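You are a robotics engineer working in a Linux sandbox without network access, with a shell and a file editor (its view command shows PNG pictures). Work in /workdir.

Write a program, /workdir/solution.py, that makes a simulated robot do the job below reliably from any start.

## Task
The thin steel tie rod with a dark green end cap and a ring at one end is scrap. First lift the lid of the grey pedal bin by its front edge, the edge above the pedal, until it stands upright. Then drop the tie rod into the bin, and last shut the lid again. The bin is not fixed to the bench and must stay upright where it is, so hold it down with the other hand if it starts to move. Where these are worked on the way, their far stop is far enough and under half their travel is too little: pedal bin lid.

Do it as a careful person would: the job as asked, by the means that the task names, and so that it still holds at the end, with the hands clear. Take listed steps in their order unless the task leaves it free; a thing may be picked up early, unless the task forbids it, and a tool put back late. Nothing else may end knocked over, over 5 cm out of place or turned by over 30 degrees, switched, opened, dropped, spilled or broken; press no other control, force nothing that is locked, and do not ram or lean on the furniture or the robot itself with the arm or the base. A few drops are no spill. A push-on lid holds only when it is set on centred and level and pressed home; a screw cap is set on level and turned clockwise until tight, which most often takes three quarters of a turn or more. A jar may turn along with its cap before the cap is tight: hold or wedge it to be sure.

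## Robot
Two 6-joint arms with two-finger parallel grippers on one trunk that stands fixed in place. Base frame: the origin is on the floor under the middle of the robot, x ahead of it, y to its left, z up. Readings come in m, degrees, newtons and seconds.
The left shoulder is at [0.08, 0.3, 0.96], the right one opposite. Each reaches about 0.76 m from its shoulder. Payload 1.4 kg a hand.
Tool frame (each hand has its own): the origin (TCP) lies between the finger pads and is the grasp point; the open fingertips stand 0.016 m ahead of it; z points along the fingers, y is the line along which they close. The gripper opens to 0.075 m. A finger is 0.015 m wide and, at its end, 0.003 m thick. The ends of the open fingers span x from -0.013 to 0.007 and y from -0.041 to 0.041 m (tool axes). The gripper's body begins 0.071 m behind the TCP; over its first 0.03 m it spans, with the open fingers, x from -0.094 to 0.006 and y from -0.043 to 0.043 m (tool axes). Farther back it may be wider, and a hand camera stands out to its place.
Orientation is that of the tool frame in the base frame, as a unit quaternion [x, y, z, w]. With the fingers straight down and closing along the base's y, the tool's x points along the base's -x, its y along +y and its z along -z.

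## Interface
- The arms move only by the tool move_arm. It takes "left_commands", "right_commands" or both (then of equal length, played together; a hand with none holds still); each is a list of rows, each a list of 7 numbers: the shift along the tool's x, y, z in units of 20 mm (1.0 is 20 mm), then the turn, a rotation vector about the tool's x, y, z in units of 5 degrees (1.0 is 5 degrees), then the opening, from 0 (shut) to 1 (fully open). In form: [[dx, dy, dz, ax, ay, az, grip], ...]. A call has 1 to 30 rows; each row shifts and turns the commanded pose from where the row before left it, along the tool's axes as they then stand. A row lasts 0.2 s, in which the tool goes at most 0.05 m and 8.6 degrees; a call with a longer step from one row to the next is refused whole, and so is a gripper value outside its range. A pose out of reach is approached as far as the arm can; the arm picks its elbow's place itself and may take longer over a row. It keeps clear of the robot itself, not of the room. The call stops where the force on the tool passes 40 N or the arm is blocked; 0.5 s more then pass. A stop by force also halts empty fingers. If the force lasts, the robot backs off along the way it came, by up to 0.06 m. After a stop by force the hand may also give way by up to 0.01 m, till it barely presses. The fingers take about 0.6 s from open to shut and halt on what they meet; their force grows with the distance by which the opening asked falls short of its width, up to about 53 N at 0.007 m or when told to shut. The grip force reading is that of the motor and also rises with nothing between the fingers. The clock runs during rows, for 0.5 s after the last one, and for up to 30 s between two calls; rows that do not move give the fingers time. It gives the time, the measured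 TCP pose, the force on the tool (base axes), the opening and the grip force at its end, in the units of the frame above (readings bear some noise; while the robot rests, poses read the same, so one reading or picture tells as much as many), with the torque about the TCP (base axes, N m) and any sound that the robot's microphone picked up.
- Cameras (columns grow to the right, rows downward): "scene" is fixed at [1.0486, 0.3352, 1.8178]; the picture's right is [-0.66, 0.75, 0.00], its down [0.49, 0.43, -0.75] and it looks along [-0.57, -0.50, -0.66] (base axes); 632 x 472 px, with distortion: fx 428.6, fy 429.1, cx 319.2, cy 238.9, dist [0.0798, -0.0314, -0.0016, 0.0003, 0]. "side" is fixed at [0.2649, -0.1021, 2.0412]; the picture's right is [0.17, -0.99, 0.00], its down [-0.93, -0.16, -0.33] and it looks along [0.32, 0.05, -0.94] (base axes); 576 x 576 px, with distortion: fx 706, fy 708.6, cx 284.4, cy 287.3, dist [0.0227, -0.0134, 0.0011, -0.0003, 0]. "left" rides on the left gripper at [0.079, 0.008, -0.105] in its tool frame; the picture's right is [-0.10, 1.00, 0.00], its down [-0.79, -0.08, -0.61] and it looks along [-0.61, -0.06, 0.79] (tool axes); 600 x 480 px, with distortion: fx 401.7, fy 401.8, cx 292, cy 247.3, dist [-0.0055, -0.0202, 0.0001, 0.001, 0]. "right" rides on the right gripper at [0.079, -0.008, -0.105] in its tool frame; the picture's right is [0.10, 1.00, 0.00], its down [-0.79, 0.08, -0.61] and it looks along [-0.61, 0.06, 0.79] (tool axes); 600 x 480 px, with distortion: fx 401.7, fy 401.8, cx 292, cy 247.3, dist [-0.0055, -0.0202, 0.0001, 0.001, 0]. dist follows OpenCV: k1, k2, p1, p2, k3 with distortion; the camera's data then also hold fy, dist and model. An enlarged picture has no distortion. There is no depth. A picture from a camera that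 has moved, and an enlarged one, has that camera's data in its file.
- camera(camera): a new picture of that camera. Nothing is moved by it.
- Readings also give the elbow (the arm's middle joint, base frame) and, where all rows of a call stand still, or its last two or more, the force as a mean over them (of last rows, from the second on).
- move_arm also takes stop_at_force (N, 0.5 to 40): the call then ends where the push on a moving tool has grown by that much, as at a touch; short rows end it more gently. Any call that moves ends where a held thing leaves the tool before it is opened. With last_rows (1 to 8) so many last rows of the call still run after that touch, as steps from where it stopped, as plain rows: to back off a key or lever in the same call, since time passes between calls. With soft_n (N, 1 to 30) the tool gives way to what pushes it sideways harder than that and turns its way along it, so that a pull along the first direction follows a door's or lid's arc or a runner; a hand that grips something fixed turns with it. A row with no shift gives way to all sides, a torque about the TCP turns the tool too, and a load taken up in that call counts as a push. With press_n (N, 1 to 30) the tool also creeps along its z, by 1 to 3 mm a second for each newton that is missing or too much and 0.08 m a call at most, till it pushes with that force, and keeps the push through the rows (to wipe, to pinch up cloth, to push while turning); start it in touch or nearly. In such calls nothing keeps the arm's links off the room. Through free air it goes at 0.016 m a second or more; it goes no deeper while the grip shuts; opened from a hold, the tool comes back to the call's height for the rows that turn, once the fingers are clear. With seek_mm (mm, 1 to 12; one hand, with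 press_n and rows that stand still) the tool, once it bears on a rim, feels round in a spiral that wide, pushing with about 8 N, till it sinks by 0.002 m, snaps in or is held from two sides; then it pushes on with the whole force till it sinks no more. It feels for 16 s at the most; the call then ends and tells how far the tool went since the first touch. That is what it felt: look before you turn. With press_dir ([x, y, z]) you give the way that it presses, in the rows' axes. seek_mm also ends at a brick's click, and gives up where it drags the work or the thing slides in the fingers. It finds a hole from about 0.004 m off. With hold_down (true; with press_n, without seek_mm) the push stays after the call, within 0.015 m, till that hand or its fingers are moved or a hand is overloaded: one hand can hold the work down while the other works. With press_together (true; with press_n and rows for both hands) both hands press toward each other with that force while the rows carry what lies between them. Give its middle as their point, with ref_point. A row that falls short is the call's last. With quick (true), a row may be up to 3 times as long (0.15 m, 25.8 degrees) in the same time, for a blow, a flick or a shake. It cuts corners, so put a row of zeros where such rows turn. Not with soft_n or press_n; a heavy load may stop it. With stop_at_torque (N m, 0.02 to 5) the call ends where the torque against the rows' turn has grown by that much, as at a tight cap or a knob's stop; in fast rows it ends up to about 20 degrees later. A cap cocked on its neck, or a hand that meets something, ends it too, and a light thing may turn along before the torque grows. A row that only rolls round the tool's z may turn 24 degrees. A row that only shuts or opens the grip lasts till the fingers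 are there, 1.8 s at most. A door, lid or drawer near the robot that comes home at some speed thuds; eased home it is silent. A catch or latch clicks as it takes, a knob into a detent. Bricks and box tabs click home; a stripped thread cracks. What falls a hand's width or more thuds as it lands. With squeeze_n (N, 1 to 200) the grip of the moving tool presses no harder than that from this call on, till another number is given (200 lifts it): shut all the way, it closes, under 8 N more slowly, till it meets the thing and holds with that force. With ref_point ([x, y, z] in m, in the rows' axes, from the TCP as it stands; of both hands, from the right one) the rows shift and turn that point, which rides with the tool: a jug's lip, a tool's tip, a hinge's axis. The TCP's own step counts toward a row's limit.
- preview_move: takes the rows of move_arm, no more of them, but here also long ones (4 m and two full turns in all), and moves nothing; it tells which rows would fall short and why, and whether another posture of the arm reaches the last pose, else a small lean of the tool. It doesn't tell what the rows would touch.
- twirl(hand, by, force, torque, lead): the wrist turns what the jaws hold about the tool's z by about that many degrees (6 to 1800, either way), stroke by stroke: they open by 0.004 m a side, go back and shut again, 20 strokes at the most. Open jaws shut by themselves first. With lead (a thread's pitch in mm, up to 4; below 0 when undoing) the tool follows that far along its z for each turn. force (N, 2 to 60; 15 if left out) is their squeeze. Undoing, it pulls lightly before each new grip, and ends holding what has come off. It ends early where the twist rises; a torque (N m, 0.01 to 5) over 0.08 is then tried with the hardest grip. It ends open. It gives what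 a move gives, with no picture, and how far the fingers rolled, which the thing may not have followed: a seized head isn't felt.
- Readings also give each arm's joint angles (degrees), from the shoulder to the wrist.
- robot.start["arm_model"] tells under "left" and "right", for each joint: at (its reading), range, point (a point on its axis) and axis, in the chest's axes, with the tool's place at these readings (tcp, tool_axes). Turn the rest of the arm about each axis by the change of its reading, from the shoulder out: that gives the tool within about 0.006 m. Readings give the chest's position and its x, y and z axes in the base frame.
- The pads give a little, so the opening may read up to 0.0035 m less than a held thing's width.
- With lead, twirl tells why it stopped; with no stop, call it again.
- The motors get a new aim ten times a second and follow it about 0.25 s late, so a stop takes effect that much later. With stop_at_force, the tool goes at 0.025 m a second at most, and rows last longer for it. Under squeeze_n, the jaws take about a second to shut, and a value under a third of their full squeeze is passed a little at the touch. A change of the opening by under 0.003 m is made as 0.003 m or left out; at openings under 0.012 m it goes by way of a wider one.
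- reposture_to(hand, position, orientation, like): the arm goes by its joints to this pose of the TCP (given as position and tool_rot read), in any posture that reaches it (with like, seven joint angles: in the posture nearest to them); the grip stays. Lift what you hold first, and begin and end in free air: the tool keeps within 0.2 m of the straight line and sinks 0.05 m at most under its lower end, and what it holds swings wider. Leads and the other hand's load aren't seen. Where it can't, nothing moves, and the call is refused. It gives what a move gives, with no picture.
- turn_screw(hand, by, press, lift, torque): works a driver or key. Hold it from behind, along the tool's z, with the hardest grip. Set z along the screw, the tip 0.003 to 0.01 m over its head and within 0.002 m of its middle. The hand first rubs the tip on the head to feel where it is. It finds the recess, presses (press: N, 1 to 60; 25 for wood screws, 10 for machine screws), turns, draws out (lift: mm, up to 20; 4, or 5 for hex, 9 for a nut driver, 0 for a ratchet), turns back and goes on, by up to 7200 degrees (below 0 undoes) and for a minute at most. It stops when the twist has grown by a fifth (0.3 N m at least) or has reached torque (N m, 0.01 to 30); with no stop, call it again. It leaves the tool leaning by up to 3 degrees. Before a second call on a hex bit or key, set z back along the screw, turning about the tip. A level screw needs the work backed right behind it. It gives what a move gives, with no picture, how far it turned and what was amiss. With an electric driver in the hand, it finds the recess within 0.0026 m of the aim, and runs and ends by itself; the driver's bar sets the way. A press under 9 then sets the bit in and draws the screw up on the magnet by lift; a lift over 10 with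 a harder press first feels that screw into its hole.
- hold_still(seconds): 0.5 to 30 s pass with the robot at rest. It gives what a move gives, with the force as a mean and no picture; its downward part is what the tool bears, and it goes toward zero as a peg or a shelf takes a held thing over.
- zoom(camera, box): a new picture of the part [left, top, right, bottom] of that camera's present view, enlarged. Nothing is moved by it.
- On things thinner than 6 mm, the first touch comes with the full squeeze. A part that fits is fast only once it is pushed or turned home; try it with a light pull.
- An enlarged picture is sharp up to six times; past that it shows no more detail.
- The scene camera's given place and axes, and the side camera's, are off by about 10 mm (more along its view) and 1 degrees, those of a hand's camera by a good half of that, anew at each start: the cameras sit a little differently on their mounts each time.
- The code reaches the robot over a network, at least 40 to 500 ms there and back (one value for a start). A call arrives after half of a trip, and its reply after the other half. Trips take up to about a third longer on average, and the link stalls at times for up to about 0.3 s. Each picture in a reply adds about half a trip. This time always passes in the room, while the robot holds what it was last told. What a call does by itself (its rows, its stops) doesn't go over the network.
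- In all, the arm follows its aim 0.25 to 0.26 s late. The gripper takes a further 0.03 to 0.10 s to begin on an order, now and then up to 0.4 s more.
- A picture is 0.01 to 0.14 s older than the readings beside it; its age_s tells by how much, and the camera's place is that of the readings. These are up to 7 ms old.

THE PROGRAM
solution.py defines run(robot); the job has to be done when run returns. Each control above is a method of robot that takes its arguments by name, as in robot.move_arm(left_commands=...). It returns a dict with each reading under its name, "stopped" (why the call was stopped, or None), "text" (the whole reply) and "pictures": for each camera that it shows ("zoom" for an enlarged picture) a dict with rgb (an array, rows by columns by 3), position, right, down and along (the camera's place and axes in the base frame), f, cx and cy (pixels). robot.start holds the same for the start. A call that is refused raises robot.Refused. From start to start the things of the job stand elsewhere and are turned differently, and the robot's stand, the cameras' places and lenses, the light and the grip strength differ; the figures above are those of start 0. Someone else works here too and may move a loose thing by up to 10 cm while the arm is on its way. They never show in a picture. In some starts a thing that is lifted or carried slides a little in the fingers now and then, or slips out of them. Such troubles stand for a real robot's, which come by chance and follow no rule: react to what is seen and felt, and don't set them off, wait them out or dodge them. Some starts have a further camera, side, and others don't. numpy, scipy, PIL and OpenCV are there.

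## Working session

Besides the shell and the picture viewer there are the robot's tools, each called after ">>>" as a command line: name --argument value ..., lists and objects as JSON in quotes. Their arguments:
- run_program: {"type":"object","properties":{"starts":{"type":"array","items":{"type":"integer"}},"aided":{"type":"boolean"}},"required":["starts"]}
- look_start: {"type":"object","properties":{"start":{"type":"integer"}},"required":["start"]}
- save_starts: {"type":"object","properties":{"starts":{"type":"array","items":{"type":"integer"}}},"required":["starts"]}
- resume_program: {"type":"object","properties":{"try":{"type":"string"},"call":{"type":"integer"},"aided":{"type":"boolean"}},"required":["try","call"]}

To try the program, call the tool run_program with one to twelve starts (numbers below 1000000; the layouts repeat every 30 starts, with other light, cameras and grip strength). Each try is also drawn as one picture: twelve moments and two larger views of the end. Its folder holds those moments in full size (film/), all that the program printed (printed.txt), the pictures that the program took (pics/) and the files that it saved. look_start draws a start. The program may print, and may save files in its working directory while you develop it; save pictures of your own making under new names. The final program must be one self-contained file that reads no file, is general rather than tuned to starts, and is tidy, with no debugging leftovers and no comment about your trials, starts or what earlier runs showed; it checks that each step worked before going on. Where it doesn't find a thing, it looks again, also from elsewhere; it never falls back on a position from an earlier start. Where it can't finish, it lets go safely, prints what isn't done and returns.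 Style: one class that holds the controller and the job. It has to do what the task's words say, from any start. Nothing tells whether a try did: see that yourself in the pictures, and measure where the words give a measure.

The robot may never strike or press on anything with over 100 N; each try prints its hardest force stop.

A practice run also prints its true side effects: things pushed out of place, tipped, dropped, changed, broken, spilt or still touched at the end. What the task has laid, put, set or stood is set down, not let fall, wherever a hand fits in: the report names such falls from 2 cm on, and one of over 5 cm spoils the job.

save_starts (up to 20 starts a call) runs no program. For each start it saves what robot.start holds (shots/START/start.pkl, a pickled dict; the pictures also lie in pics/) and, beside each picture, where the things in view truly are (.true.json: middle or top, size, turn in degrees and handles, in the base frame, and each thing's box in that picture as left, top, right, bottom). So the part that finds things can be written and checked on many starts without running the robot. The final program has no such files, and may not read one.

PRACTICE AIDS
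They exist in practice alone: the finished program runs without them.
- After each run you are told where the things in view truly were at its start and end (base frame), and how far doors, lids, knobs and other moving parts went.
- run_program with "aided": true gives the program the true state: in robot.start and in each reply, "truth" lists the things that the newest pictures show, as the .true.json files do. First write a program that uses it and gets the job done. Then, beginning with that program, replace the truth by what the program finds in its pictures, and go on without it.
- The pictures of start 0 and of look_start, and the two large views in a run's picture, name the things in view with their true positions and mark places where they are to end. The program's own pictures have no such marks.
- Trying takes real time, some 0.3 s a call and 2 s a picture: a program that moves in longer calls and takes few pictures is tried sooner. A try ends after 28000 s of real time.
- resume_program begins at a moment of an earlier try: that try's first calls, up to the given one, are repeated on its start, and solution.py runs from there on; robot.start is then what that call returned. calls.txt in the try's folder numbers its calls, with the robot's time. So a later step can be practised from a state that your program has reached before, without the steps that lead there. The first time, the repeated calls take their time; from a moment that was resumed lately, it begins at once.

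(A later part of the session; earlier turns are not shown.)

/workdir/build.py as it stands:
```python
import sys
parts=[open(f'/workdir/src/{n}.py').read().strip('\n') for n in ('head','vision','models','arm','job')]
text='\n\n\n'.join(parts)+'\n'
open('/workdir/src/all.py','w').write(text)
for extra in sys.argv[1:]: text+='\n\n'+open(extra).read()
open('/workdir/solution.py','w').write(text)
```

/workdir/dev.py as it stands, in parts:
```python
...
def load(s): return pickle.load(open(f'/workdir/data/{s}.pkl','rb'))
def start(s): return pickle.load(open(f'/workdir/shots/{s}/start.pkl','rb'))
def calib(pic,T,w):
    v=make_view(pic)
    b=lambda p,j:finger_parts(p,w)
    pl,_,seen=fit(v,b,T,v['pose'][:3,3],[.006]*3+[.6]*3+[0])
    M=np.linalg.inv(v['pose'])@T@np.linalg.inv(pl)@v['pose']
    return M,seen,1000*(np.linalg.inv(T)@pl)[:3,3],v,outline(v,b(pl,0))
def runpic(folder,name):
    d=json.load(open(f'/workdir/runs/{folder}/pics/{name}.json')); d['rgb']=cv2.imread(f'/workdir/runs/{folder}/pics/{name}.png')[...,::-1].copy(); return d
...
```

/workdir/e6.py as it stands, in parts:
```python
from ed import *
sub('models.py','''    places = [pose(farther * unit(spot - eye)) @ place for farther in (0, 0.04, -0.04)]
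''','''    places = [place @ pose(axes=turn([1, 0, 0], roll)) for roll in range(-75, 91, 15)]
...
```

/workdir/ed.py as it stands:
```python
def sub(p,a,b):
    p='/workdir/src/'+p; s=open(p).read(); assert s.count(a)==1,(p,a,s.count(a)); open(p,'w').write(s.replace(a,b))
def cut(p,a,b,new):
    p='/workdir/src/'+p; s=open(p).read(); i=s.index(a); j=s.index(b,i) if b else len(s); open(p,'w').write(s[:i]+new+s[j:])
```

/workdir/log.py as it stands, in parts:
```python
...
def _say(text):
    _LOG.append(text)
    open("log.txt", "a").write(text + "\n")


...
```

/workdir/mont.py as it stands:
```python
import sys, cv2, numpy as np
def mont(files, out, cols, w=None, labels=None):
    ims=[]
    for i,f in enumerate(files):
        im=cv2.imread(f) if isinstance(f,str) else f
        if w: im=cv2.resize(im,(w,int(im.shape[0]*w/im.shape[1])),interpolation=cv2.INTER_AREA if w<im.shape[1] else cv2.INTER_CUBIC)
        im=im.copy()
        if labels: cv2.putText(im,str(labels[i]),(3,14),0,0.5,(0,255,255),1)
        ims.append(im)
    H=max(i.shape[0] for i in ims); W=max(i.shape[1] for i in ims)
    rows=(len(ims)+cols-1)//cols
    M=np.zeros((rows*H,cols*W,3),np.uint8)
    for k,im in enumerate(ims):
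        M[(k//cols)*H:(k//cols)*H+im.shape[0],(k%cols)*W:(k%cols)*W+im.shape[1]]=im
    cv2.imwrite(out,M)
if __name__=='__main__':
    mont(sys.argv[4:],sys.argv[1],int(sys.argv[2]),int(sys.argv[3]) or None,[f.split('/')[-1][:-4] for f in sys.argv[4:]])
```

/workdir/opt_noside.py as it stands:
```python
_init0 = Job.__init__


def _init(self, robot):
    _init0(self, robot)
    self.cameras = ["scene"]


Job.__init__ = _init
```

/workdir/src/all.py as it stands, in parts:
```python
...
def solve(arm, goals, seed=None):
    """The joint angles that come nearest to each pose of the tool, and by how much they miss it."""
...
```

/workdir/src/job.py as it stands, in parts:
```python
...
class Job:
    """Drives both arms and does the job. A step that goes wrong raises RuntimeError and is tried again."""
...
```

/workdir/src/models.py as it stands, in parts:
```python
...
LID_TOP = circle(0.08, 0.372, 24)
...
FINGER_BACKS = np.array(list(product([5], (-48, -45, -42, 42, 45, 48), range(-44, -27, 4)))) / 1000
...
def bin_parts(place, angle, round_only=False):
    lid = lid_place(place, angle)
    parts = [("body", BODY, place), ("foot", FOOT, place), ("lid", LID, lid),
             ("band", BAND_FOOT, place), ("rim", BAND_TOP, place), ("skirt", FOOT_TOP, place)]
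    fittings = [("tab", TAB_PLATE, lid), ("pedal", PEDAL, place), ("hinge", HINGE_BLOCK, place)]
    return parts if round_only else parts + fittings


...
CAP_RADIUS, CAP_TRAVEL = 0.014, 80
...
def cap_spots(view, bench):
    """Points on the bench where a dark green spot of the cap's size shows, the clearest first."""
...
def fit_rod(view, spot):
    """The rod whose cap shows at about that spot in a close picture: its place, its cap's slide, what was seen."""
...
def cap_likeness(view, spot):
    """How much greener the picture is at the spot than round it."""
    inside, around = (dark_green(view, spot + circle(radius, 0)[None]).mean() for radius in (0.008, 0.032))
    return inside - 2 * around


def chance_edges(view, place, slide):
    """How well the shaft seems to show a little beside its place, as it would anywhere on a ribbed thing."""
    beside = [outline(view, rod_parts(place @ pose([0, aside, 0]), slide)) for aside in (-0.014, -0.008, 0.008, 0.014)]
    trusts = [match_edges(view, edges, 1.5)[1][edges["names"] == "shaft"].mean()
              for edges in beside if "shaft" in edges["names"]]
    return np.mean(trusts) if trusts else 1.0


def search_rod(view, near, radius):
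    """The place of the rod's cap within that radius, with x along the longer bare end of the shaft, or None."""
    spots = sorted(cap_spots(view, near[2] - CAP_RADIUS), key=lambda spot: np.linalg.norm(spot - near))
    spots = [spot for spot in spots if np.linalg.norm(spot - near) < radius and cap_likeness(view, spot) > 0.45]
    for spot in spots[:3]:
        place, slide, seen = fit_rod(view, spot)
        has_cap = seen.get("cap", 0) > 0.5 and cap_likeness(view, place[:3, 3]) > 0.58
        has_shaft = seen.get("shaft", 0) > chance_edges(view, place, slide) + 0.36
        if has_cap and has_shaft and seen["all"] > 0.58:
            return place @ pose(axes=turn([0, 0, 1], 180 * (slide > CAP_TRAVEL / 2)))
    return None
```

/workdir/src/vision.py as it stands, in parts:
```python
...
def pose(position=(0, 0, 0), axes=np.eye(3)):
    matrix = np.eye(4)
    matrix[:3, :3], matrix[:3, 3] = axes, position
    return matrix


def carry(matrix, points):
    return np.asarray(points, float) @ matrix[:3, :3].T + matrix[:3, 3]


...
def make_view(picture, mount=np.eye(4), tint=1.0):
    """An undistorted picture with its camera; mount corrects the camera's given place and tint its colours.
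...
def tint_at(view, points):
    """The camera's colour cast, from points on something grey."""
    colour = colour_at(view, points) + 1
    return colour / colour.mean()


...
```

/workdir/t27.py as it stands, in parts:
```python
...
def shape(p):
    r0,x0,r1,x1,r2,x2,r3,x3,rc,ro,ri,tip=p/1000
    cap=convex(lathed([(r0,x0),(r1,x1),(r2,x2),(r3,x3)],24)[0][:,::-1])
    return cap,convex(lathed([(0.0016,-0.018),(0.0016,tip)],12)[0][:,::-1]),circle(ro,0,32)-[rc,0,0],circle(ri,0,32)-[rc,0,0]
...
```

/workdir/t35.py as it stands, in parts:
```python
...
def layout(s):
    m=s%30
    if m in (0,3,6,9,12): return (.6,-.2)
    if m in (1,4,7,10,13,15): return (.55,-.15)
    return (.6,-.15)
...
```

View /workdir/m1.jpg

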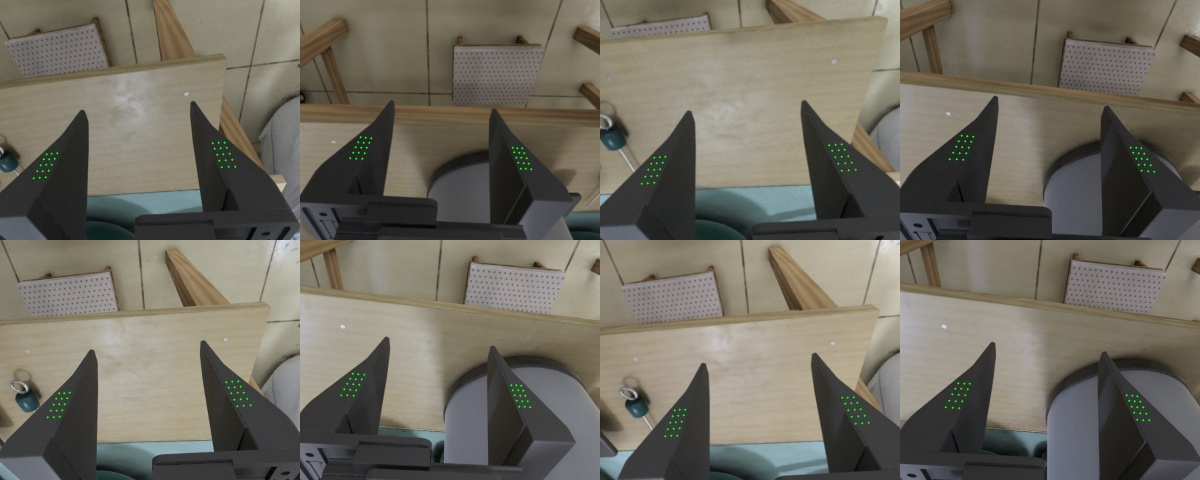

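```bash
cd /workdir && cat > t43.py <<'E'
import pickle,numpy as np
np.set_printoptions(precision=2,suppress=True,linewidth=200)
R=pickle.load(open('r35.pkl','rb'))+pickle.load(open('r35a.pkl','rb'))
R=[r for r in R if 'shaft' in r[5] and not(r[0]=='016_start36')]
for name,f in (('mean',np.mean),('side',lambda c:max(np.mean(c[:2]),np.mean(c[2:]))),('max',max)):
    T=np.array([r[5]['shaft']-f(r[6]) for r in R if r[3] and r[5].get('cap',0)>.5]); F=np.array([r[5]['shaft']-f(r[6]) for r in R if not r[3] and r[5].get('cap',0)>.4])
    print(name,len(T),np.sort(T)[:8],len(F),np.sort(F)[-8:])
E
python3 t43.py
```

```text
mean 182 [0.43 0.44 0.44 0.44 0.44 0.44 0.44 0.44] 121 [0.35 0.36 0.36 0.47 0.47 0.5  0.57 0.57]
side 182 [0.27 0.27 0.27 0.27 0.32 0.33 0.36 0.36] 121 [0.25 0.25 0.27 0.44 0.44 0.48 0.48 0.48]
max 182 [0.12 0.16 0.21 0.22 0.22 0.23 0.24 0.24] 121 [0.15 0.17 0.23 0.37 0.37 0.43 0.45 0.45]
```

```bash
cd /workdir && cat >> t43.py <<'E'
for r in R:
    if not r[3] and r[5].get('cap',0)>.35 and r[5]['shaft']-np.mean(r[6])>.3: print(r[0],r[1],r[2],{k:round(v,2) for k,v in sorted(r[5].items())},'col %.2f'%r[4],np.array(r[6]),'inner %.2f'%r[7])
E
python3 t43.py | tail -n +4
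```

```text
010_start34 055_zoom [ 0.77 -0.34] {'all': 0.68, 'cap': 0.45, 'eye': 0.77, 'ring': 0.68, 'shaft': 0.79} col 0.54 [0.13 0.33 0.7  0.67] inner 0.72
011_start30 058_zoom [ 0.78 -0.36] {'all': 0.56, 'cap': 0.38, 'shaft': 0.7} col 0.44 [0.19 0.14 0.2  0.06] inner 0.38
011_start33 030_zoom [ 0.86 -0.62] {'all': 0.67, 'cap': 0.37, 'eye': 0.8, 'ring': 0.75, 'shaft': 0.81} col 0.54 [0.68 0.73 0.19 0.15] inner 0.78
011_start38 058_zoom [0.78 0.52] {'all': 0.4, 'cap': 0.36, 'eye': 0.62, 'ring': 0.12, 'shaft': 0.5} col 0.40 [0.05 0.15 0.16 0.06] inner 0.25
013_start39 060_zoom [ 0.84 -0.39] {'all': 0.71, 'cap': 0.57, 'eye': 0.75, 'ring': 0.74, 'shaft': 0.79} col 0.53 [0.07 0.28 0.66 0.75] inner 0.76
015_start30 069_zoom [ 0.84 -0.29] {'all': 0.48, 'cap': 0.42, 'eye': 0.2, 'ring': 0.28, 'shaft': 0.79} col -0.65 [0.42 0.28 0.26 0.31] inner 0.49
015_start34 073_zoom [ 0.77 -0.34] {'all': 0.71, 'cap': 0.53, 'eye': 0.76, 'ring': 0.72, 'shaft': 0.78} col 0.60 [0.12 0.36 0.68 0.73] inner 0.72
015_start36 065_zoom [ 0.86 -0.57] {'all': 0.6, 'cap': 0.36, 'eye': 0.68, 'ring': 0.73, 'shaft': 0.69} col 0.58 [0.6  0.64 0.19 0.12] inner 0.78
016_start30 084_zoom [ 0.78 -0.36] {'all': 0.56, 'cap': 0.36, 'shaft': 0.72} col 0.43 [0.19 0.14 0.18 0.07] inner 0.39
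016_start31 060_zoom [ 0.72 -0.08] {'all': 0.71, 'cap': 0.74, 'eye': 0.67, 'ring': 0.63, 'shaft': 0.75} col 0.49 [0.06 0.12 0.24 0.3 ] inner 0.35
016_start33 030_zoom [ 0.86 -0.62] {'all': 0.66, 'cap': 0.36, 'eye': 0.81, 'ring': 0.72, 'shaft': 0.79} col 0.53 [0.69 0.73 0.18 0.15] inner 0.81
017_start50 068_zoom [ 0.89 -0.33] {'all': 0.65, 'cap': 0.62, 'eye': 0.62, 'ring': 0.41, 'shaft': 0.78} col 0.50 [0.13 0.38 0.66 0.52] inner 0.90
017_start53 062_zoom [ 0.86 -0.54] {'all': 0.67, 'cap': 0.44, 'eye': 0.82, 'ring': 0.75, 'shaft': 0.74} col 0.49 [0.7  0.66 0.21 0.13] inner 0.78
017_start55 069_zoom [0.83 0.46] {'all': 0.38, 'cap': 0.38, 'eye': 0.26, 'ring': 0.22, 'shaft': 0.54} col 0.17 [0.26 0.22 0.07 0.26] inner 0.15
017_start56 067_zoom [ 0.94 -0.3 ] {'all': 0.67, 'cap': 0.42, 'eye': 0.67, 'ring': 0.68, 'shaft': 0.85} col -0.01 [0.67 0.8  0.47 0.15] inner 0.18
017_start57 070_zoom [ 0.84 -0.32] {'all': 0.63, 'cap': 0.41, 'ring': 0.58, 'shaft': 0.81} col 0.60 [0.2  0.71 0.64 0.48] inner 0.72
017_start59 069_zoom [ 0.91 -0.31] {'all': 0.56, 'cap': 0.54, 'eye': 0.44, 'ring': 0.5, 'shaft': 0.69} col 0.30 [0.31 0.59 0.34 0.14] inner 0.63
015_start30 069_zoom [ 0.84 -0.29] {'all': 0.48, 'cap': 0.42, 'eye': 0.2, 'ring': 0.28, 'shaft': 0.79} col -0.65 [0.42 0.28 0.26 0.31] inner 0.49
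016_start31 060_zoom [ 0.72 -0.08] {'all': 0.71, 'cap': 0.74, 'eye': 0.67, 'ring': 0.63, 'shaft': 0.75} col 0.49 [0.06 0.12 0.24 0.3 ] inner 0.35
016_start31 063_left [ 0.93 -0.02] {'all': 0.45, 'cap': 0.36, 'eye': 0.22, 'ring': 0.18, 'shaft': 0.86} col 0.41 [0.32 0.5  0.74 0.55] inner 0.52
016_start32 164_left [ 0.9  -0.18] {'all': 0.51, 'cap': 0.44, 'eye': 0.5, 'ring': 0.51, 'shaft': 0.68} col 0.38 [0.08 0.25 0.23 0.17] inner 0.75
017_start50 068_zoom [ 0.89 -0.33] {'all': 0.65, 'cap': 0.62, 'eye': 0.62, 'ring': 0.41, 'shaft': 0.78} col 0.50 [0.13 0.38 0.66 0.52] inner 0.90
017_start55 069_zoom [0.83 0.46] {'all': 0.38, 'cap': 0.38, 'eye': 0.26, 'ring': 0.22, 'shaft': 0.54} col 0.17 [0.26 0.22 0.07 0.26] inner 0.15
017_start56 067_zoom [ 0.94 -0.3 ] {'all': 0.67, 'cap': 0.42, 'eye': 0.67, 'ring': 0.68, 'shaft': 0.85} col -0.01 [0.67 0.8  0.47 0.15] inner 0.18
017_start57 070_zoom [ 0.84 -0.32] {'all': 0.63, 'cap': 0.41, 'ring': 0.58, 'shaft': 0.81} col 0.60 [0.2  0.71 0.64 0.48] inner 0.72
017_start59 069_zoom [ 0.91 -0.31] {'all': 0.56, 'cap': 0.54, 'eye': 0.44, 'ring': 0.5, 'shaft': 0.69} col 0.30 [0.31 0.59 0.34 0.14] inner 0.63
```

```bash
cd /workdir && cat > t44.py <<'E'
import pickle,numpy as np
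np.set_printoptions(precision=2,suppress=True,linewidth=200)
R=pickle.load(open('r35.pkl','rb'))+pickle.load(open('r35a.pkl','rb'))
R=[r for r in R if 'shaft' in r[5] and not(r[0]=='016_start36') and not (r[0]=='016_start31' and r[1]=='060_zoom')]
cue=lambda r:np.array([r[5]['all'],r[5].get('cap',0),r[5]['shaft']-np.mean(r[6]),r[4]])
for name,w in (('sum4',[.25]*4),('no all',[0,1/3,1/3,1/3])):
    T=sorted((cue(r)@w,r[0],r[1]) for r in R if r[3]); F=sorted((cue(r)@w,r[0],r[1]) for r in R if not r[3])
    print(name,len(T),np.array([t[0] for t in T[:22]]),len(F),np.array([t[0] for t in F[-10:]]))
E
python3 t44.py
```

```text
sum4 185 [0.5  0.52 0.54 0.56 0.57 0.57 0.57 0.57 0.57 0.58 0.59 0.59 0.59 0.59 0.6  0.6  0.61 0.61 0.62 0.63 0.63 0.64] 363 [0.48 0.49 0.49 0.49 0.5  0.53 0.53 0.54 0.54 0.54]
no all 185 [0.49 0.5  0.52 0.55 0.55 0.55 0.55 0.56 0.57 0.57 0.57 0.57 0.58 0.59 0.59 0.6  0.6  0.62 0.62 0.62 0.63 0.63] 363 [0.45 0.46 0.46 0.46 0.47 0.47 0.48 0.48 0.49 0.49]
```

```bash
cd /workdir && python3 - <<'E'
from ed import *
sub('models.py','''        has_cap = seen.get("cap", 0) > 0.5 and cap_likeness(view, place[:3, 3]) > 0.58
        has_shaft = seen.get("shaft", 0) > chance_edges(view, place, slide) + 0.36
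        if has_cap and has_shaft and seen["all"] > 0.58:''','''        shaft = seen.get("shaft", 0) - chance_edges(view, place, slide)
        cues = shaft, seen.get("cap", 0), cap_likeness(view, place[:3, 3])
        if min(cues) > 0.3 and np.mean(cues) > 0.54:''')
sub('models.py','''cap_likeness(view, spot) > 0.45]''','''cap_likeness(view, spot) > 0.35]''')
E
cat > t45.py <<'E'
from dev import *
import os,sys
from t35 import layout
from multiprocessing import Pool
np.set_printoptions(precision=2,suppress=True,linewidth=200)
st=start(0); v0=make_view(st['pictures']['left']); T0=pose(st['left_position'],Rotation.from_quat(st['left_tool_rot']).as_matrix())
def work(d):
    f=d.split('/')[-1]; s=int(f.split('start')[1]); B=pose([*layout(s),.75]); near=carry(B,[-0.055,0.243,CAP_RADIUS]); rows=[]
    names=sorted(x[:-4] for x in os.listdir(d+'/pics') if x.endswith('.png'))
    p0=runpic(f,'000_left'); T=make_view(p0)['pose']@np.linalg.inv(v0['pose'])@T0
    M=calib(p0,T,.075)[0]; tl=tint_at(make_view(p0,M),carry(T,FINGER_BACKS))
    fx=[(np.array(p['position']),tint_at(make_view(p),carry(B,LID_TOP))) for p in (runpic(f,'000_scene'),runpic(f,'000_side'))]
    done=[]
    for n in names:
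        if not (n.endswith('zoom') or n.endswith('left')) or n.startswith('000'): continue
        pic=runpic(f,n)
        if n.endswith('zoom'):
            v=make_view(pic,tint=min(fx,key=lambda a:np.linalg.norm(a[0]-pic['position']))[1])
            ray=v['pose'][:3,:3]@np.linalg.solve(v['lens'],[v['rgb'].shape[1]/2,v['rgb'].shape[0]/2,1]); dep=abs((np.array(pic['position'])[2]-.764)/ray[2])
            if v['rgb'].shape[1]/2/pic['f']*dep>0.2: continue
            v['masks']=[(sh,p) for nm,sh,p in bin_parts(B,93) if nm in('body','lid','tab','pedal')]
        else:
            v=make_view(pic,M,tl)
            if v['pose'][2,3]<0.98: continue
        for sp in cap_spots(v,.752):
            if cap_likeness(v,sp)<0.35: continue
            key=(n[-4:],tuple(np.round(pic['position'],2)),tuple(np.round(sp[:2],2)))
            if key in done: continue
            done.append(key)
            pl,sl,seen=fit_rod(v,sp)
            rows.append((f,n,sp[:2],np.linalg.norm((sp-near)[:2])<0.07,np.array([seen.get('shaft',0)-chance_edges(v,pl,sl),seen.get('cap',0),cap_likeness(v,pl[:3,3])])))
    return rows
if __name__=='__main__':
    ds=sorted(sum((glob.glob(f'runs/{a}*') for a in sys.argv[1:]),[]))
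    R=sum(Pool(2).map(work,ds,1),[]); pickle.dump(R,open('r45.pkl','wb'))
    T=sorted([r for r in R if r[3]],key=lambda r:r[4].mean()); F=sorted([r for r in R if not r[3]],key=lambda r:-r[4].mean())
    print(len(T),len(F))
    for r in T[:6]+F[:10]: print(*r,'%.2f'%r[4].mean())
E
time OMP_NUM_THREADS=1 OPENBLAS_NUM_THREADS=1 timeout 570 python3 t45.py 018 017 014 013 015 011
```

```text
112 240
015_start36 032_zoom [0.56 0.08] True [0.51 0.67 0.9 ] 0.69
014_start60 031_zoom [0.56 0.07] True [0.43 0.85 0.86] 0.71
011_start39 066_left [0.52 0.07] True [0.53 0.8  0.8 ] 0.71
018_start96 030_zoom [ 0.55 -0.02] True [0.39 0.84 0.91] 0.71
018_start105 036_left [0.49 0.1 ] True [0.58 0.72 0.84] 0.71
011_start39 054_left [0.52 0.07] True [0.48 0.84 0.84] 0.72
015_start34 073_zoom [ 0.77 -0.34] False [0.35 0.63 0.56] 0.51
017_start50 068_zoom [ 0.89 -0.33] False [0.37 0.62 0.49] 0.49
013_start39 060_zoom [ 0.84 -0.39] False [0.36 0.56 0.54] 0.49
017_start53 063_zoom [ 0.84 -0.31] False [0.49 0.42 0.5 ] 0.47
017_start59 038_zoom [0.71 0.14] False [0.46 0.32 0.58] 0.45
018_start103 047_left [0.92 0.  ] False [0.3  0.5  0.56] 0.45
017_start59 069_zoom [ 0.91 -0.31] False [0.36 0.44 0.53] 0.44
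017_start57 070_zoom [ 0.84 -0.32] False [0.24 0.49 0.57] 0.44
013_start45 058_zoom [ 0.91 -0.33] False [0.28 0.67 0.36] 0.44
017_start57 066_zoom [ 0.95 -0.37] False [0.22 0.57 0.51] 0.43
real	3m4.635s
user	5m48.082s
sys	0m6.148s
```

```bash
cd /workdir && python3 - <<'E'
from ed import *
sub('models.py','if min(cues) > 0.3 and np.mean(cues) > 0.54:','if min(cues) > 0.25 and np.mean(cues) > 0.58:')
E
cat runs/018_start91/calls.txt | cut -c1-110 | head -70; ls runs/018_start91/pics/*.png | xargs -n1 basename | tr '\n' ' '
```

```text
1 0.3 s camera
2 2.5 s zoom
3 11.4 s move_arm
4 12.3 s move_arm
5 12.4 s zoom
6 13.0 s camera
7 17.4 s move_arm
8 17.5 s camera
9 19.9 s move_arm
10 20.0 s camera
11 21.7 s move_arm
12 22.6 s move_arm
13 23.7 s move_arm
14 29.0 s move_arm
15 34.7 s move_arm
16 34.9 s zoom
17 38.1 s move_arm
18 38.3 s zoom
19 41.6 s move_arm
20 41.8 s zoom
21 45.3 s move_arm
22 45.4 s zoom
23 46.1 s camera
24 46.4 s zoom
25 50.2 s move_arm
26 50.3 s camera
27 50.9 s camera
28 54.1 s move_arm
29 54.3 s camera
30 56.7 s move_arm
31 57.5 s move_arm
32 58.4 s move_arm
33 63.1 s move_arm
34 64.2 s move_arm
35 66.2 s move_arm
36 72.2 s move_arm
37 75.5 s move_arm
38 76.6 s move_arm
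39 78.0 s move_arm
40 79.3 s move_arm
41 80.7 s move_arm
42 87.8 s move_arm
43 90.1 s move_arm
44 90.2 s camera
45 90.5 s zoom
46 91.9 s zoom
47 95.0 s move_arm
48 95.1 s zoom
49 98.5 s move_arm
50 98.7 s zoom
51 101.8 s move_arm
52 102.0 s zoom
53 108.4 s move_arm
54 108.6 s zoom
55 110.4 s move_arm
56 112.0 s move_arm
57 112.9 s move_arm
58 120.0 s move_arm
59 124.1 s move_arm
60 124.2 s zoom
000_left.png 000_right.png 000_scene.png 000_side.png 001_scene.png 002_zoom.png 006_zoom.png 007_right.png 010_right.png 012_right.png 021_zoom.png 023_zoom.png 026_zoom.png 028_zoom.png 029_scene.png 030_zoom.png 032_left.png 033_left.png 036_left.png 055_scene.png 056_zoom.png 057_zoom.png 059_zoom.png 062_zoom.png 064_zoom.png 067_zoom.png 074_zoom.png 
```

```bash
cd /workdir && cat > stress.py <<'E'
class _Degraded:
    def __init__(self, robot):
        self._robot, self.Refused = robot, robot.Refused
        self._rng = np.random.default_rng(int(abs(robot.start["pictures"]["scene"]["position"][0]) * 1e5))
        self._how = {c: (self._rng.choice([0.68, 1.3]) * np.array([self._rng.choice([0.9, 1.1]), 1, self._rng.choice([0.9, 1.1])]),
                         self._rng.choice([0.3, 1.0]), self._rng.choice([1, 6])) for c in robot.start["pictures"]}
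        _say("stress " + str(self._how))
        self.start = dict(robot.start, pictures={c: self._spoil(c, p) for c, p in robot.start["pictures"].items()})

    def _spoil(self, camera, picture):
        gain, blur, noise = self._how[camera]
        rgb = cv2.GaussianBlur(picture["rgb"].astype(np.float32), (0, 0), blur) * gain
        return dict(picture, rgb=np.clip(rgb + self._rng.normal(size=rgb.shape) * noise, 0, 255).astype(np.uint8))

    def camera(self, camera):
        reply = self._robot.camera(camera=camera)
        return dict(reply, pictures={camera: self._spoil(camera, reply["pictures"][camera])})

    def zoom(self, camera, box):
        reply = self._robot.zoom(camera=camera, box=box)
        return dict(reply, pictures={"zoom": self._spoil(camera, reply["pictures"]["zoom"])})

    def move_arm(self, **kw):
        return self._robot.move_arm(**kw)


def run(robot):
    job = Job(_Degraded(robot))
    _say(f"mounts {[round(m[0], 2) for m in job.mounts.values()]} tints {job.tints}")
    job.run()
E
python3 build.py log.py opt_noside.py stress.py
```

```text
(no output)
```

>>> run_program --starts '[94,103,120,121,122,123,124,125]'

```text
start 94: the program ran to its end; ended at 123 s after 62 calls; force stops 0; side effects: none; picture: runs/019_start94/film.png
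truly, at the start (base frame, m): pedal bin lid middle [0.55, -0.149, 1.113], turned to -0.0 degrees (shut 0.0, open 94.0); handle tie rod middle [0.522, 0.093, 0.764], turned -90.0 degrees; pedal bin middle [0.55, -0.15, 0.922], turned -180.0 degrees; tie rod end cap middle [0.495, 0.093, 0.764], slid to 0.0002 (shut 0.0, open 0.08); pedal middle [0.55, 0.0, 0.789], turned to -0.0 degrees (shut 0.0, open 6.0); wok handle middle [0.772, 0.38, 0.811], turned -74.0 degrees; nut middle [0.796, 0.295, 0.803], turned 16.0 degrees
truly, at the end (base frame, m): pedal bin lid middle [0.551, -0.151, 1.113], turned to -0.0 degrees (shut 0.0, open 94.0); handle tie rod middle [0.564, -0.175, 0.79], turned -135.0 degrees; pedal bin middle [0.551, -0.152, 0.922], turned -179.0 degrees; tie rod end cap middle [0.563, -0.174, 0.79], slid to 0.0261 (shut 0.0, open 0.08); pedal middle [0.549, -0.002, 0.789], turned to -0.0 degrees (shut 0.0, open 6.0); nut middle [0.778, 0.295, 0.815], turned 16.0 degrees; wok handle middle [0.772, 0.38, 0.811], turned -74.0 degrees
truly, parts that move: pedal bin lid turns from 0 (shut) to 94 (open) degrees: -0 at the start, -0 to 92.6 on the way, -0 at the end; tie rod end cap slides from 0 (shut) to 80 (open) mm: 0.2 at the start, -0 to 26.1 on the way, 26.1 at the end; pedal turns from 0 (shut) to 6 (open) degrees: -0 at the start, -0 to -0 on the way, -0 at the end
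The tie rod is in the bin and the lid is shut.

start 103: the program ran to its end; ended at 132 s after 62 calls; force stops 0; side effects: none; picture: runs/019_start103/film.png
truly, at the start (base frame, m): pedal bin lid middle [0.55, -0.149, 1.113], turned to -0.0 degrees (shut 0.0, open 94.0); handle tie rod middle [0.522, 0.093, 0.764], turned -90.0 degrees; pedal bin middle [0.55, -0.15, 0.922], turned -180.0 degrees; tie rod end cap middle [0.495, 0.093, 0.764], slid to 0.0002 (shut 0.0, open 0.08); pedal middle [0.55, 0.0, 0.789], turned to -0.0 degrees (shut 0.0, open 6.0); wok handle middle [0.772, 0.38, 0.811], turned -74.0 degrees; eye bolt middle [0.739, -0.238, 0.77], turned -90.0 degrees
truly, at the end (base frame, m): pedal bin lid middle [0.551, -0.15, 1.113], turned to -0.0 degrees (shut 0.0, open 94.0); handle tie rod middle [0.565, -0.181, 0.792], turned 170.0 degrees; pedal bin middle [0.551, -0.151, 0.922], turned -180.0 degrees; tie rod end cap middle [0.566, -0.176, 0.79], slid to 0.0212 (shut 0.0, open 0.08); pedal middle [0.55, -0.001, 0.789], turned to -0.0 degrees (shut 0.0, open 6.0); nut middle [0.778, 0.295, 0.815], turned 16.0 degrees; wok handle middle [0.772, 0.38, 0.811], turned -74.0 degrees; screw middle [0.813, 0.299, 0.818], turned 15.0 degrees
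truly, parts that move: pedal bin lid turns from 0 (shut) to 94 (open) degrees: -0 at the start, -0 to 92.1 on the way, -0 at the end; tie rod end cap slides from 0 (shut) to 80 (open) mm: 0.2 at the start, -0 to 21.2 on the way, 21.2 at the end; pedal turns from 0 (shut) to 6 (open) degrees: -0 at the start, -0 to -0 on the way, -0 at the end
The tie rod is in the bin and the lid is shut.

start 120: the program ran to its end; ended at 135 s after 61 calls; force stops 0; side effects: none; picture: runs/019_start120/film.png
truly, at the start (base frame, m): pedal bin lid middle [0.6, -0.199, 1.113], turned to -0.0 degrees (shut 0.0, open 94.0); handle tie rod middle [0.572, 0.043, 0.764], turned -90.0 degrees; pedal bin middle [0.6, -0.2, 0.922], turned -180.0 degrees; tie rod end cap middle [0.545, 0.043, 0.764], slid to 0.0002 (shut 0.0, open 0.08); pedal middle [0.6, -0.05, 0.789], turned to -0.0 degrees (shut 0.0, open 6.0); wok handle middle [0.822, 0.33, 0.811], turned -74.0 degrees
truly, at the end (base frame, m): pedal bin lid middle [0.6, -0.199, 1.113], turned to -0.0 degrees (shut 0.0, open 94.0); handle tie rod middle [0.61, -0.227, 0.788], turned -133.0 degrees; pedal bin middle [0.6, -0.2, 0.922], turned -180.0 degrees; tie rod end cap middle [0.59, -0.208, 0.788], slid to -0.0 (shut 0.0, open 0.08); pedal middle [0.6, -0.05, 0.789], turned to -0.0 degrees (shut 0.0, open 6.0); wok handle middle [0.822, 0.33, 0.811], turned -74.0 degrees; nut middle [0.828, 0.245, 0.815], turned 16.0 degrees
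truly, parts that move: pedal bin lid turns from 0 (shut) to 94 (open) degrees: -0 at the start, -0 to 94 on the way, -0 at the end; tie rod end cap slides from 0 (shut) to 80 (open) mm: 0.2 at the start, 0 to 0.7 on the way, -0 at the end; pedal turns from 0 (shut) to 6 (open) degrees: -0 at the start, -0 to -0 on the way, -0 at the end
The tie rod is in the bin and the lid is shut.

start 121: the program ran to its end; ended at 124 s after 58 calls; force stops 0; side effects: none; picture: runs/019_start121/film.png
truly, at the start (base frame, m): pedal bin lid middle [0.55, -0.149, 1.113], turned to -0.0 degrees (shut 0.0, open 94.0); handle tie rod middle [0.522, 0.093, 0.764], turned -90.0 degrees; pedal bin middle [0.55, -0.15, 0.922], turned -180.0 degrees; tie rod end cap middle [0.495, 0.093, 0.764], slid to 0.0002 (shut 0.0, open 0.08); pedal middle [0.55, 0.0, 0.789], turned to -0.0 degrees (shut 0.0, open 6.0); wok handle middle [0.772, 0.38, 0.811], turned -74.0 degrees; eye bolt middle [0.739, -0.238, 0.77], turned -90.0 degrees
truly, at the end (base frame, m): pedal bin lid middle [0.55, -0.149, 1.113], turned to -0.0 degrees (shut 0.0, open 94.0); handle tie rod middle [0.565, -0.17, 0.791], turned -157.0 degrees; pedal bin middle [0.55, -0.15, 0.922], turned 180.0 degrees; tie rod end cap middle [0.564, -0.168, 0.79], slid to 0.0246 (shut 0.0, open 0.08); pedal middle [0.55, 0.0, 0.789], turned to -0.0 degrees (shut 0.0, open 6.0); nut middle [0.778, 0.295, 0.815], turned 16.0 degrees; wok handle middle [0.772, 0.38, 0.811], turned -74.0 degrees; screw middle [0.813, 0.299, 0.818], turned 15.0 degrees
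truly, parts that move: pedal bin lid turns from 0 (shut) to 94 (open) degrees: -0 at the start, -0 to 92.7 on the way, -0 at the end; tie rod end cap slides from 0 (shut) to 80 (open) mm: 0.2 at the start, -0 to 24.6 on the way, 24.6 at the end; pedal turns from 0 (shut) to 6 (open) degrees: -0 at the start, -0 to -0 on the way, -0 at the end
The tie rod is in the bin and the lid is shut.

start 122: the program ran to its end; ended at 150 s after 62 calls; force stops 0; side effects: none; picture: runs/019_start122/film.png
truly, at the start (base frame, m): pedal bin lid middle [0.6, -0.149, 1.113], turned to -0.0 degrees (shut 0.0, open 94.0); handle tie rod middle [0.572, 0.093, 0.764], turned -90.0 degrees; pedal bin middle [0.6, -0.15, 0.922], turned -180.0 degrees; tie rod end cap middle [0.545, 0.093, 0.764], slid to 0.0002 (shut 0.0, open 0.08); pedal middle [0.6, 0.0, 0.789], turned to -0.0 degrees (shut 0.0, open 6.0); eye bolt middle [0.789, -0.238, 0.77], turned -90.0 degrees; eye bolt middle [0.788, -0.188, 0.796], turned -90.0 degrees; eye bolt middle [0.78, -0.155, 0.791], turned -90.0 degrees; eye bolt middle [0.807, -0.205, 0.77], turned -90.0 degrees; wok handle middle [0.822, 0.38, 0.811], turned -74.0 degrees; eye bolt middle [0.801, -0.138, 0.77], turned -90.0 degrees
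truly, at the end (base frame, m): pedal bin lid middle [0.601, -0.149, 1.113], turned to -0.0 degrees (shut 0.0, open 94.0); handle tie rod middle [0.629, -0.176, 0.788], turned -151.0 degrees; pedal bin middle [0.601, -0.15, 0.922], turned -180.0 degrees; pedal middle [0.6, 0.0, 0.789], turned to -0.0 degrees (shut 0.0, open 6.0); tie rod end cap middle [0.622, -0.165, 0.788], slid to 0.014 (shut 0.0, open 0.08); nut middle [0.828, 0.295, 0.815], turned 16.0 degrees; wok handle middle [0.822, 0.38, 0.811], turned -74.0 degrees
truly, parts that move: pedal bin lid turns from 0 (shut) to 94 (open) degrees: -0 at the start, -0 to 91.6 on the way, -0 at the end; tie rod end cap slides from 0 (shut) to 80 (open) mm: 0.2 at the start, -0 to 14 on the way, 14 at the end; pedal turns from 0 (shut) to 6 (open) degrees: -0 at the start, -0 to -0 on the way, -0 at the end
The tie rod is in the bin and the lid is shut.

start 123: the program ran to its end; ended at 135 s after 64 calls; force stops 0; side effects: none; picture: runs/019_start123/film.png
truly, at the start (base frame, m): pedal bin lid middle [0.6, -0.199, 1.113], turned to -0.0 degrees (shut 0.0, open 94.0); handle tie rod middle [0.572, 0.043, 0.764], turned -90.0 degrees; pedal bin middle [0.6, -0.2, 0.922], turned -180.0 degrees; tie rod end cap middle [0.545, 0.043, 0.764], slid to 0.0002 (shut 0.0, open 0.08); pedal middle [0.6, -0.05, 0.789], turned to -0.0 degrees (shut 0.0, open 6.0); wok handle middle [0.822, 0.33, 0.811], turned -74.0 degrees
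truly, at the end (base frame, m): pedal bin lid middle [0.601, -0.198, 1.113], turned to -0.0 degrees (shut 0.0, open 94.0); handle tie rod middle [0.61, -0.225, 0.788], turned -135.0 degrees; pedal bin middle [0.601, -0.199, 0.922], turned 179.0 degrees; tie rod end cap middle [0.591, -0.206, 0.788], slid to -0.0 (shut 0.0, open 0.08); pedal middle [0.602, -0.049, 0.789], turned to -0.0 degrees (shut 0.0, open 6.0); wok handle middle [0.822, 0.33, 0.811], turned -74.0 degrees
truly, parts that move: pedal bin lid turns from 0 (shut) to 94 (open) degrees: -0 at the start, -0 to 91.8 on the way, -0 at the end; tie rod end cap slides from 0 (shut) to 80 (open) mm: 0.2 at the start, -0 to 2.3 on the way, -0 at the end; pedal turns from 0 (shut) to 6 (open) degrees: -0 at the start, -0 to -0 on the way, -0 at the end
The tie rod is in the bin and the lid is shut.

start 124: the program ran to its end; ended at 130 s after 58 calls; force stops 0; side effects: none; picture: runs/019_start124/film.png
truly, at the start (base frame, m): pedal bin lid middle [0.55, -0.149, 1.113], turned to -0.0 degrees (shut 0.0, open 94.0); handle tie rod middle [0.522, 0.093, 0.764], turned -90.0 degrees; pedal bin middle [0.55, -0.15, 0.922], turned -180.0 degrees; tie rod end cap middle [0.495, 0.093, 0.764], slid to 0.0002 (shut 0.0, open 0.08); pedal middle [0.55, 0.0, 0.789], turned to -0.0 degrees (shut 0.0, open 6.0); wok handle middle [0.772, 0.38, 0.811], turned -74.0 degrees
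truly, at the end (base frame, m): pedal bin lid middle [0.552, -0.152, 1.113], turned to -0.0 degrees (shut 0.0, open 94.0); handle tie rod middle [0.581, -0.158, 0.791], turned -107.0 degrees; pedal bin middle [0.552, -0.153, 0.922], turned -179.0 degrees; tie rod end cap middle [0.577, -0.157, 0.79], slid to 0.0227 (shut 0.0, open 0.08); pedal middle [0.549, -0.003, 0.789], turned to -0.0 degrees (shut 0.0, open 6.0); nut middle [0.778, 0.295, 0.815], turned 16.0 degrees; wok handle middle [0.772, 0.38, 0.811], turned -74.0 degrees; nut middle [0.796, 0.295, 0.803], turned 16.0 degrees; screw middle [0.813, 0.299, 0.818], turned 15.0 degrees
truly, parts that move: pedal bin lid turns from 0 (shut) to 94 (open) degrees: -0 at the start, -0 to 91.5 on the way, -0 at the end; tie rod end cap slides from 0 (shut) to 80 (open) mm: 0.2 at the start, -0 to 22.7 on the way, 22.7 at the end; pedal turns from 0 (shut) to 6 (open) degrees: -0 at the start, -0 to -0 on the way, -0 at the end
The tie rod is in the bin and the lid is shut.

start 125: the program ran to its end; ended at 142 s after 65 calls; force stops 0; side effects: none; picture: runs/019_start125/film.png
truly, at the start (base frame, m): pedal bin lid middle [0.6, -0.149, 1.113], turned to -0.0 degrees (shut 0.0, open 94.0); handle tie rod middle [0.572, 0.093, 0.764], turned -90.0 degrees; pedal bin middle [0.6, -0.15, 0.922], turned -180.0 degrees; tie rod end cap middle [0.545, 0.093, 0.764], slid to 0.0002 (shut 0.0, open 0.08); pedal middle [0.6, 0.0, 0.789], turned to -0.0 degrees (shut 0.0, open 6.0); eye bolt middle [0.789, -0.238, 0.77], turned -90.0 degrees; eye bolt middle [0.807, -0.205, 0.77], turned -90.0 degrees; wok handle middle [0.822, 0.38, 0.811], turned -74.0 degrees
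truly, at the end (base frame, m): pedal bin lid middle [0.601, -0.15, 1.113], turned to -0.0 degrees (shut 0.0, open 94.0); handle tie rod middle [0.639, -0.171, 0.788], turned -133.0 degrees; pedal bin middle [0.601, -0.151, 0.922], turned -179.0 degrees; tie rod end cap middle [0.63, -0.161, 0.788], slid to 0.0142 (shut 0.0, open 0.08); pedal middle [0.599, -0.001, 0.789], turned to -0.0 degrees (shut 0.0, open 6.0); nut middle [0.828, 0.295, 0.815], turned 16.0 degrees; wok handle middle [0.822, 0.38, 0.811], turned -74.0 degrees
truly, parts that move: pedal bin lid turns from 0 (shut) to 94 (open) degrees: -0 at the start, -0 to 92.5 on the way, -0 at the end; tie rod end cap slides from 0 (shut) to 80 (open) mm: 0.2 at the start, -0 to 14.2 on the way, 14.2 at the end; pedal turns from 0 (shut) to 6 (open) degrees: -0 at the start, -0 to -0 on the way, -0 at the end
The tie rod is in the bin and the lid is shut.
```

```bash
cd /workdir && python3 summ.py 019; grep -h "^mounts" runs/019*/log.txt | cut -c1-150; grep -h "fbl" runs/019*/log.txt | awk '{print $3, $7}' | sort -n | head -8;  grep -h "fbl" runs/019*/log.txt runs/018*/log.txt runs/017*/log.txt | awk '$3>0.55{print $7, $3}' | sort -n | tail -5
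```

```text
103 | cams1 | tab 84/83/82 83/83/75 76/59/68 63/-/- | w051 027 | lid 0.14 42.2 59.1 75.3 92.2 76.0 59.4 44.8 0.21 0.16 | minall 80 | Fmax 12 | rod 72/91/57 76/80/74 | dz 3 F6 q63 | 
120 | cams1 | tab 80/72/71 85/83/79 79/64/77 70/-/- | w049 029 | lid 0.30 42.0 58.2 74.9 83.0 94.3 75.4 59.4 44.6 0.43 0.60 | minall 75 | Fmax 13 | rod 74/80/59 75/84/72 | dz -2 F6 q67 | 
121 | cams1 | tab 84/82/81 83/83/73 78/65/72 60/-/- | w051 027 | lid 0.35 43.2 58.7 75.0 92.2 76.7 60.0 45.4 0.41 0.54 | minall 80 | Fmax 11 | rod 77/84/82 67/75/76 | dz -0 F5 q69 | 
122 | cams1 | tab 92/88/90 87/86/84 78/47/94 60/-/- | w048 027 | lid -0.2 43.2 59.3 74.6 None 76.2 60.9 46.0 -0.2 -0.2 | minall 71 | Fmax 12 | rod 65/77/55 71/75/69 | dz 1 F5 q62 | 
123 | cams1 | tab 83/85/79 85/81/77 76/49/83 60/-/- 61/-/- | w049 028 | lid -0.0 42.2 58.7 75 93.2 76.7 60.1 45.1 0.04 -0.0 | minall 73 | Fmax 9 | rod 55/25/66 73/81/71 68/75/63 | dz -1 F6 q64 | 
124 | cams1 | tab 84/85/90 82/82/78 77/67/68 64/-/- | w049 027 | lid 0.02 43.5 59.6 69.9 91.6 74.0 59.4 43.8 0.07 0.08 | minall 72 | Fmax 12 | rod 75/76/81 75/80/79 | dz 4 F6 q62 | 
125 | cams1 | tab 89/86/83 88/87/85 80/60/73 65/-/- 69/-/- | w048 028 | lid 0.19 42.7 58.8 75.6 92.5 76.2 60.3 44.7 0.37 0.12 | minall 75 | Fmax 5 | rod -/-/- 77/83/77 74/77/76 | dz 0 F6 q65 | 
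94 | cams1 | tab 85/85/85 83/84/77 76/61/66 73/-/- | w050 027 | lid 0.18 42.3 59.7 75.7 93.5 77.5 60.8 44.2 0.26 0.28 | minall 76 | Fmax 10 | rod 70/84/72 78/82/81 | dz 5 F6 q63 | 
mounts [0.93, 0.84] tints {'left': array([1.12 , 1.057, 0.823], dtype=float32), 'right': array([1.045, 0.971, 0.983], dtype=float32)}
mounts [0.91, 0.87] tints {'left': array([0.982, 1.023, 0.995], dtype=float32), 'right': array([1.101, 1.056, 0.843], dtype=float32)}
mounts [0.9, 0.85] tints {'left': array([1.107, 0.949, 0.944], dtype=float32), 'right': array([0.977, 1.022, 1.001], dtype=float32)}
mounts [0.89, 0.89] tints {'left': array([1.156, 1.003, 0.841], dtype=float32), 'right': array([1.078, 0.945, 0.978], dtype=float32)}
mounts [0.87, 0.89] tints {'left': array([0.925, 1.004, 1.071], dtype=float32), 'right': array([1.071, 0.934, 0.995], dtype=float32)}
mounts [0.92, 0.83] tints {'left': array([0.965, 1.082, 0.953], dtype=float32), 'right': array([0.929, 1.027, 1.044], dtype=float32)}
mounts [0.93, 0.9] tints {'left': array([1.016, 1.072, 0.912], dtype=float32), 'right': array([0.909, 1.014, 1.077], dtype=float32)}
mounts [0.93, 0.83] tints {'left': array([1.197, 0.948, 0.855], dtype=float32), 'right': array([0.969, 1.057, 0.974], dtype=float32)}
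0.40 4.2
0.57 2.6
0.58 5.2
0.58 6.5
0.59 1.0
0.59 2.6
0.59 3.2
0.61 3.1
7.0 0.56
7.5 0.75
7.7 0.71
7.8 0.74
10.8 0.73
```

```bash
cd /workdir && python3 - <<'E'
import glob,re,numpy as np
R=[]
for f in sorted(sum((glob.glob(f'runs/{a}*/log.txt') for a in('013','014','017','018','019')),[])):
    L=open(f).read().splitlines(); pend=[]
    for l in L:
        m=re.search(r'fbl trust (\S+) angle (\S+) moved (\S+)',l)
        if m: pend.append([float(x) for x in m.groups()]); continue
        m=re.search(r'measure_bin\(\[([^\]]*)\]',l)
        if m:
            a=float(m.group(1).split(',')[0]); goal=a+10 if a>0 else 0
            R+=[(p[0],round(p[1]-min(goal,93),1),goal,p[2],f[5:17]) for p in pend]; pend=[]
R.sort()
print(len(R))
for r in R:
    if r[0]<0.66 or abs(r[1])>4.2: print(r)
E
```

```text
503
(0.4, -0.7, 93.0, 4.2, '019_start122')
(0.43, -7.8, 93.0, 1.3, '018_start100')
(0.46, -1.0, 76.0, 4.1, '017_start56/')
(0.48, -0.8, 76.0, 1.7, '017_start56/')
(0.5, -0.1, 93.0, 1.3, '013_start43/')
(0.52, -1.3, 60.0, 1.0, '017_start57/')
(0.52, -0.2, 93.0, 2.1, '017_start50/')
(0.53, -1.8, 45.0, 1.7, '017_start54/')
(0.55, 0.2, 93.0, 2.3, '018_start94/')
(0.55, 0.7, 45.0, 0.5, '018_start92/')
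(0.56, -0.8, 93.0, 7.0, '017_start6/l')
(0.56, 0.4, 60.0, 1.7, '017_start57/')
(0.56, 0.7, 93.0, 3.6, '013_start39/')
(0.56, 1.5, 45.0, 3.0, '017_start54/')
(0.57, -0.5, 60.0, 3.0, '018_start118')
(0.57, 0.6, 93.0, 2.6, '019_start94/')
(0.57, 1.1, 93.0, 1.1, '013_start46/')
(0.57, 1.4, 60.0, 1.7, '017_start51/')
(0.58, -6.1, 76.0, 5.2, '019_start124')
(0.58, -1.2, 45.0, 6.5, '019_start124')
(0.58, -0.5, 76.0, 2.0, '014_start42/')
(0.58, -0.2, 45.0, 1.8, '018_start93/')
(0.58, 0.7, 45.0, 2.6, '014_start66/')
(0.58, 1.6, 76.0, 2.7, '018_start94/')
(0.59, -1.6, 60.0, 0.9, '018_start118')
(0.59, -1.4, 45.0, 1.0, '019_start124')
(0.59, -0.8, 76.0, 2.0, '013_start42/')
(0.59, 0.0, 60.0, 2.3, '017_start51/')
(0.59, 0.3, 45.0, 1.6, '017_start49/')
(0.59, 0.3, 93.0, 2.6, '019_start123')
(0.59, 1.6, 76.0, 3.2, '019_start94/')
(0.6, -3.2, 45.0, 1.5, '018_start93/')
(0.6, -2.9, 45.0, 1.5, '017_start49/')
(0.6, -1.8, 60.0, 1.6, '013_start45/')
(0.6, 1.6, 76.0, 4.3, '013_start39/')
(0.61, -0.8, 60.0, 2.1, '017_start57/')
(0.61, 0.2, 93.0, 1.2, '017_start59/')
(0.61, 0.7, 76.0, 3.1, '019_start121')
(0.62, -10.0, 93.0, 1.6, '019_start120')
(0.62, -3.8, 45.0, 1.8, '013_start41/')
(0.62, -1.6, 45.0, 2.0, '013_start45/')
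(0.62, 1.4, 60.0, 2.2, '017_start57/')
(0.63, -2.8, 45.0, 1.3, '018_start92/')
(0.63, -2.4, 45.0, 7.5, '013_start41/')
(0.63, -0.4, 60.0, 2.0, '013_start45/')
(0.63, 0.2, 76.0, 2.0, '013_start42/')
(0.63, 0.3, 93.0, 1.3, '014_start63/')
(0.63, 0.6, 93.0, 0.7, '018_start91/')
(0.63, 0.8, 45.0, 1.6, '017_start57/')
(0.64, -0.9, 76.0, 2.6, '019_start121')
(0.64, 0.4, 76.0, 1.6, '014_start42/')
(0.64, 0.7, 76.0, 2.2, '019_start123')
(0.65, -2.6, 45.0, 2.3, '014_start66/')
(0.65, -1.0, 76.0, 2.2, '019_start123')
(0.65, -0.6, 60.0, 2.6, '018_start90/')
(0.65, 0.0, 93.0, 0.7, '017_start52/')
(0.65, 0.0, 93.0, 2.0, '017_start55/')
```

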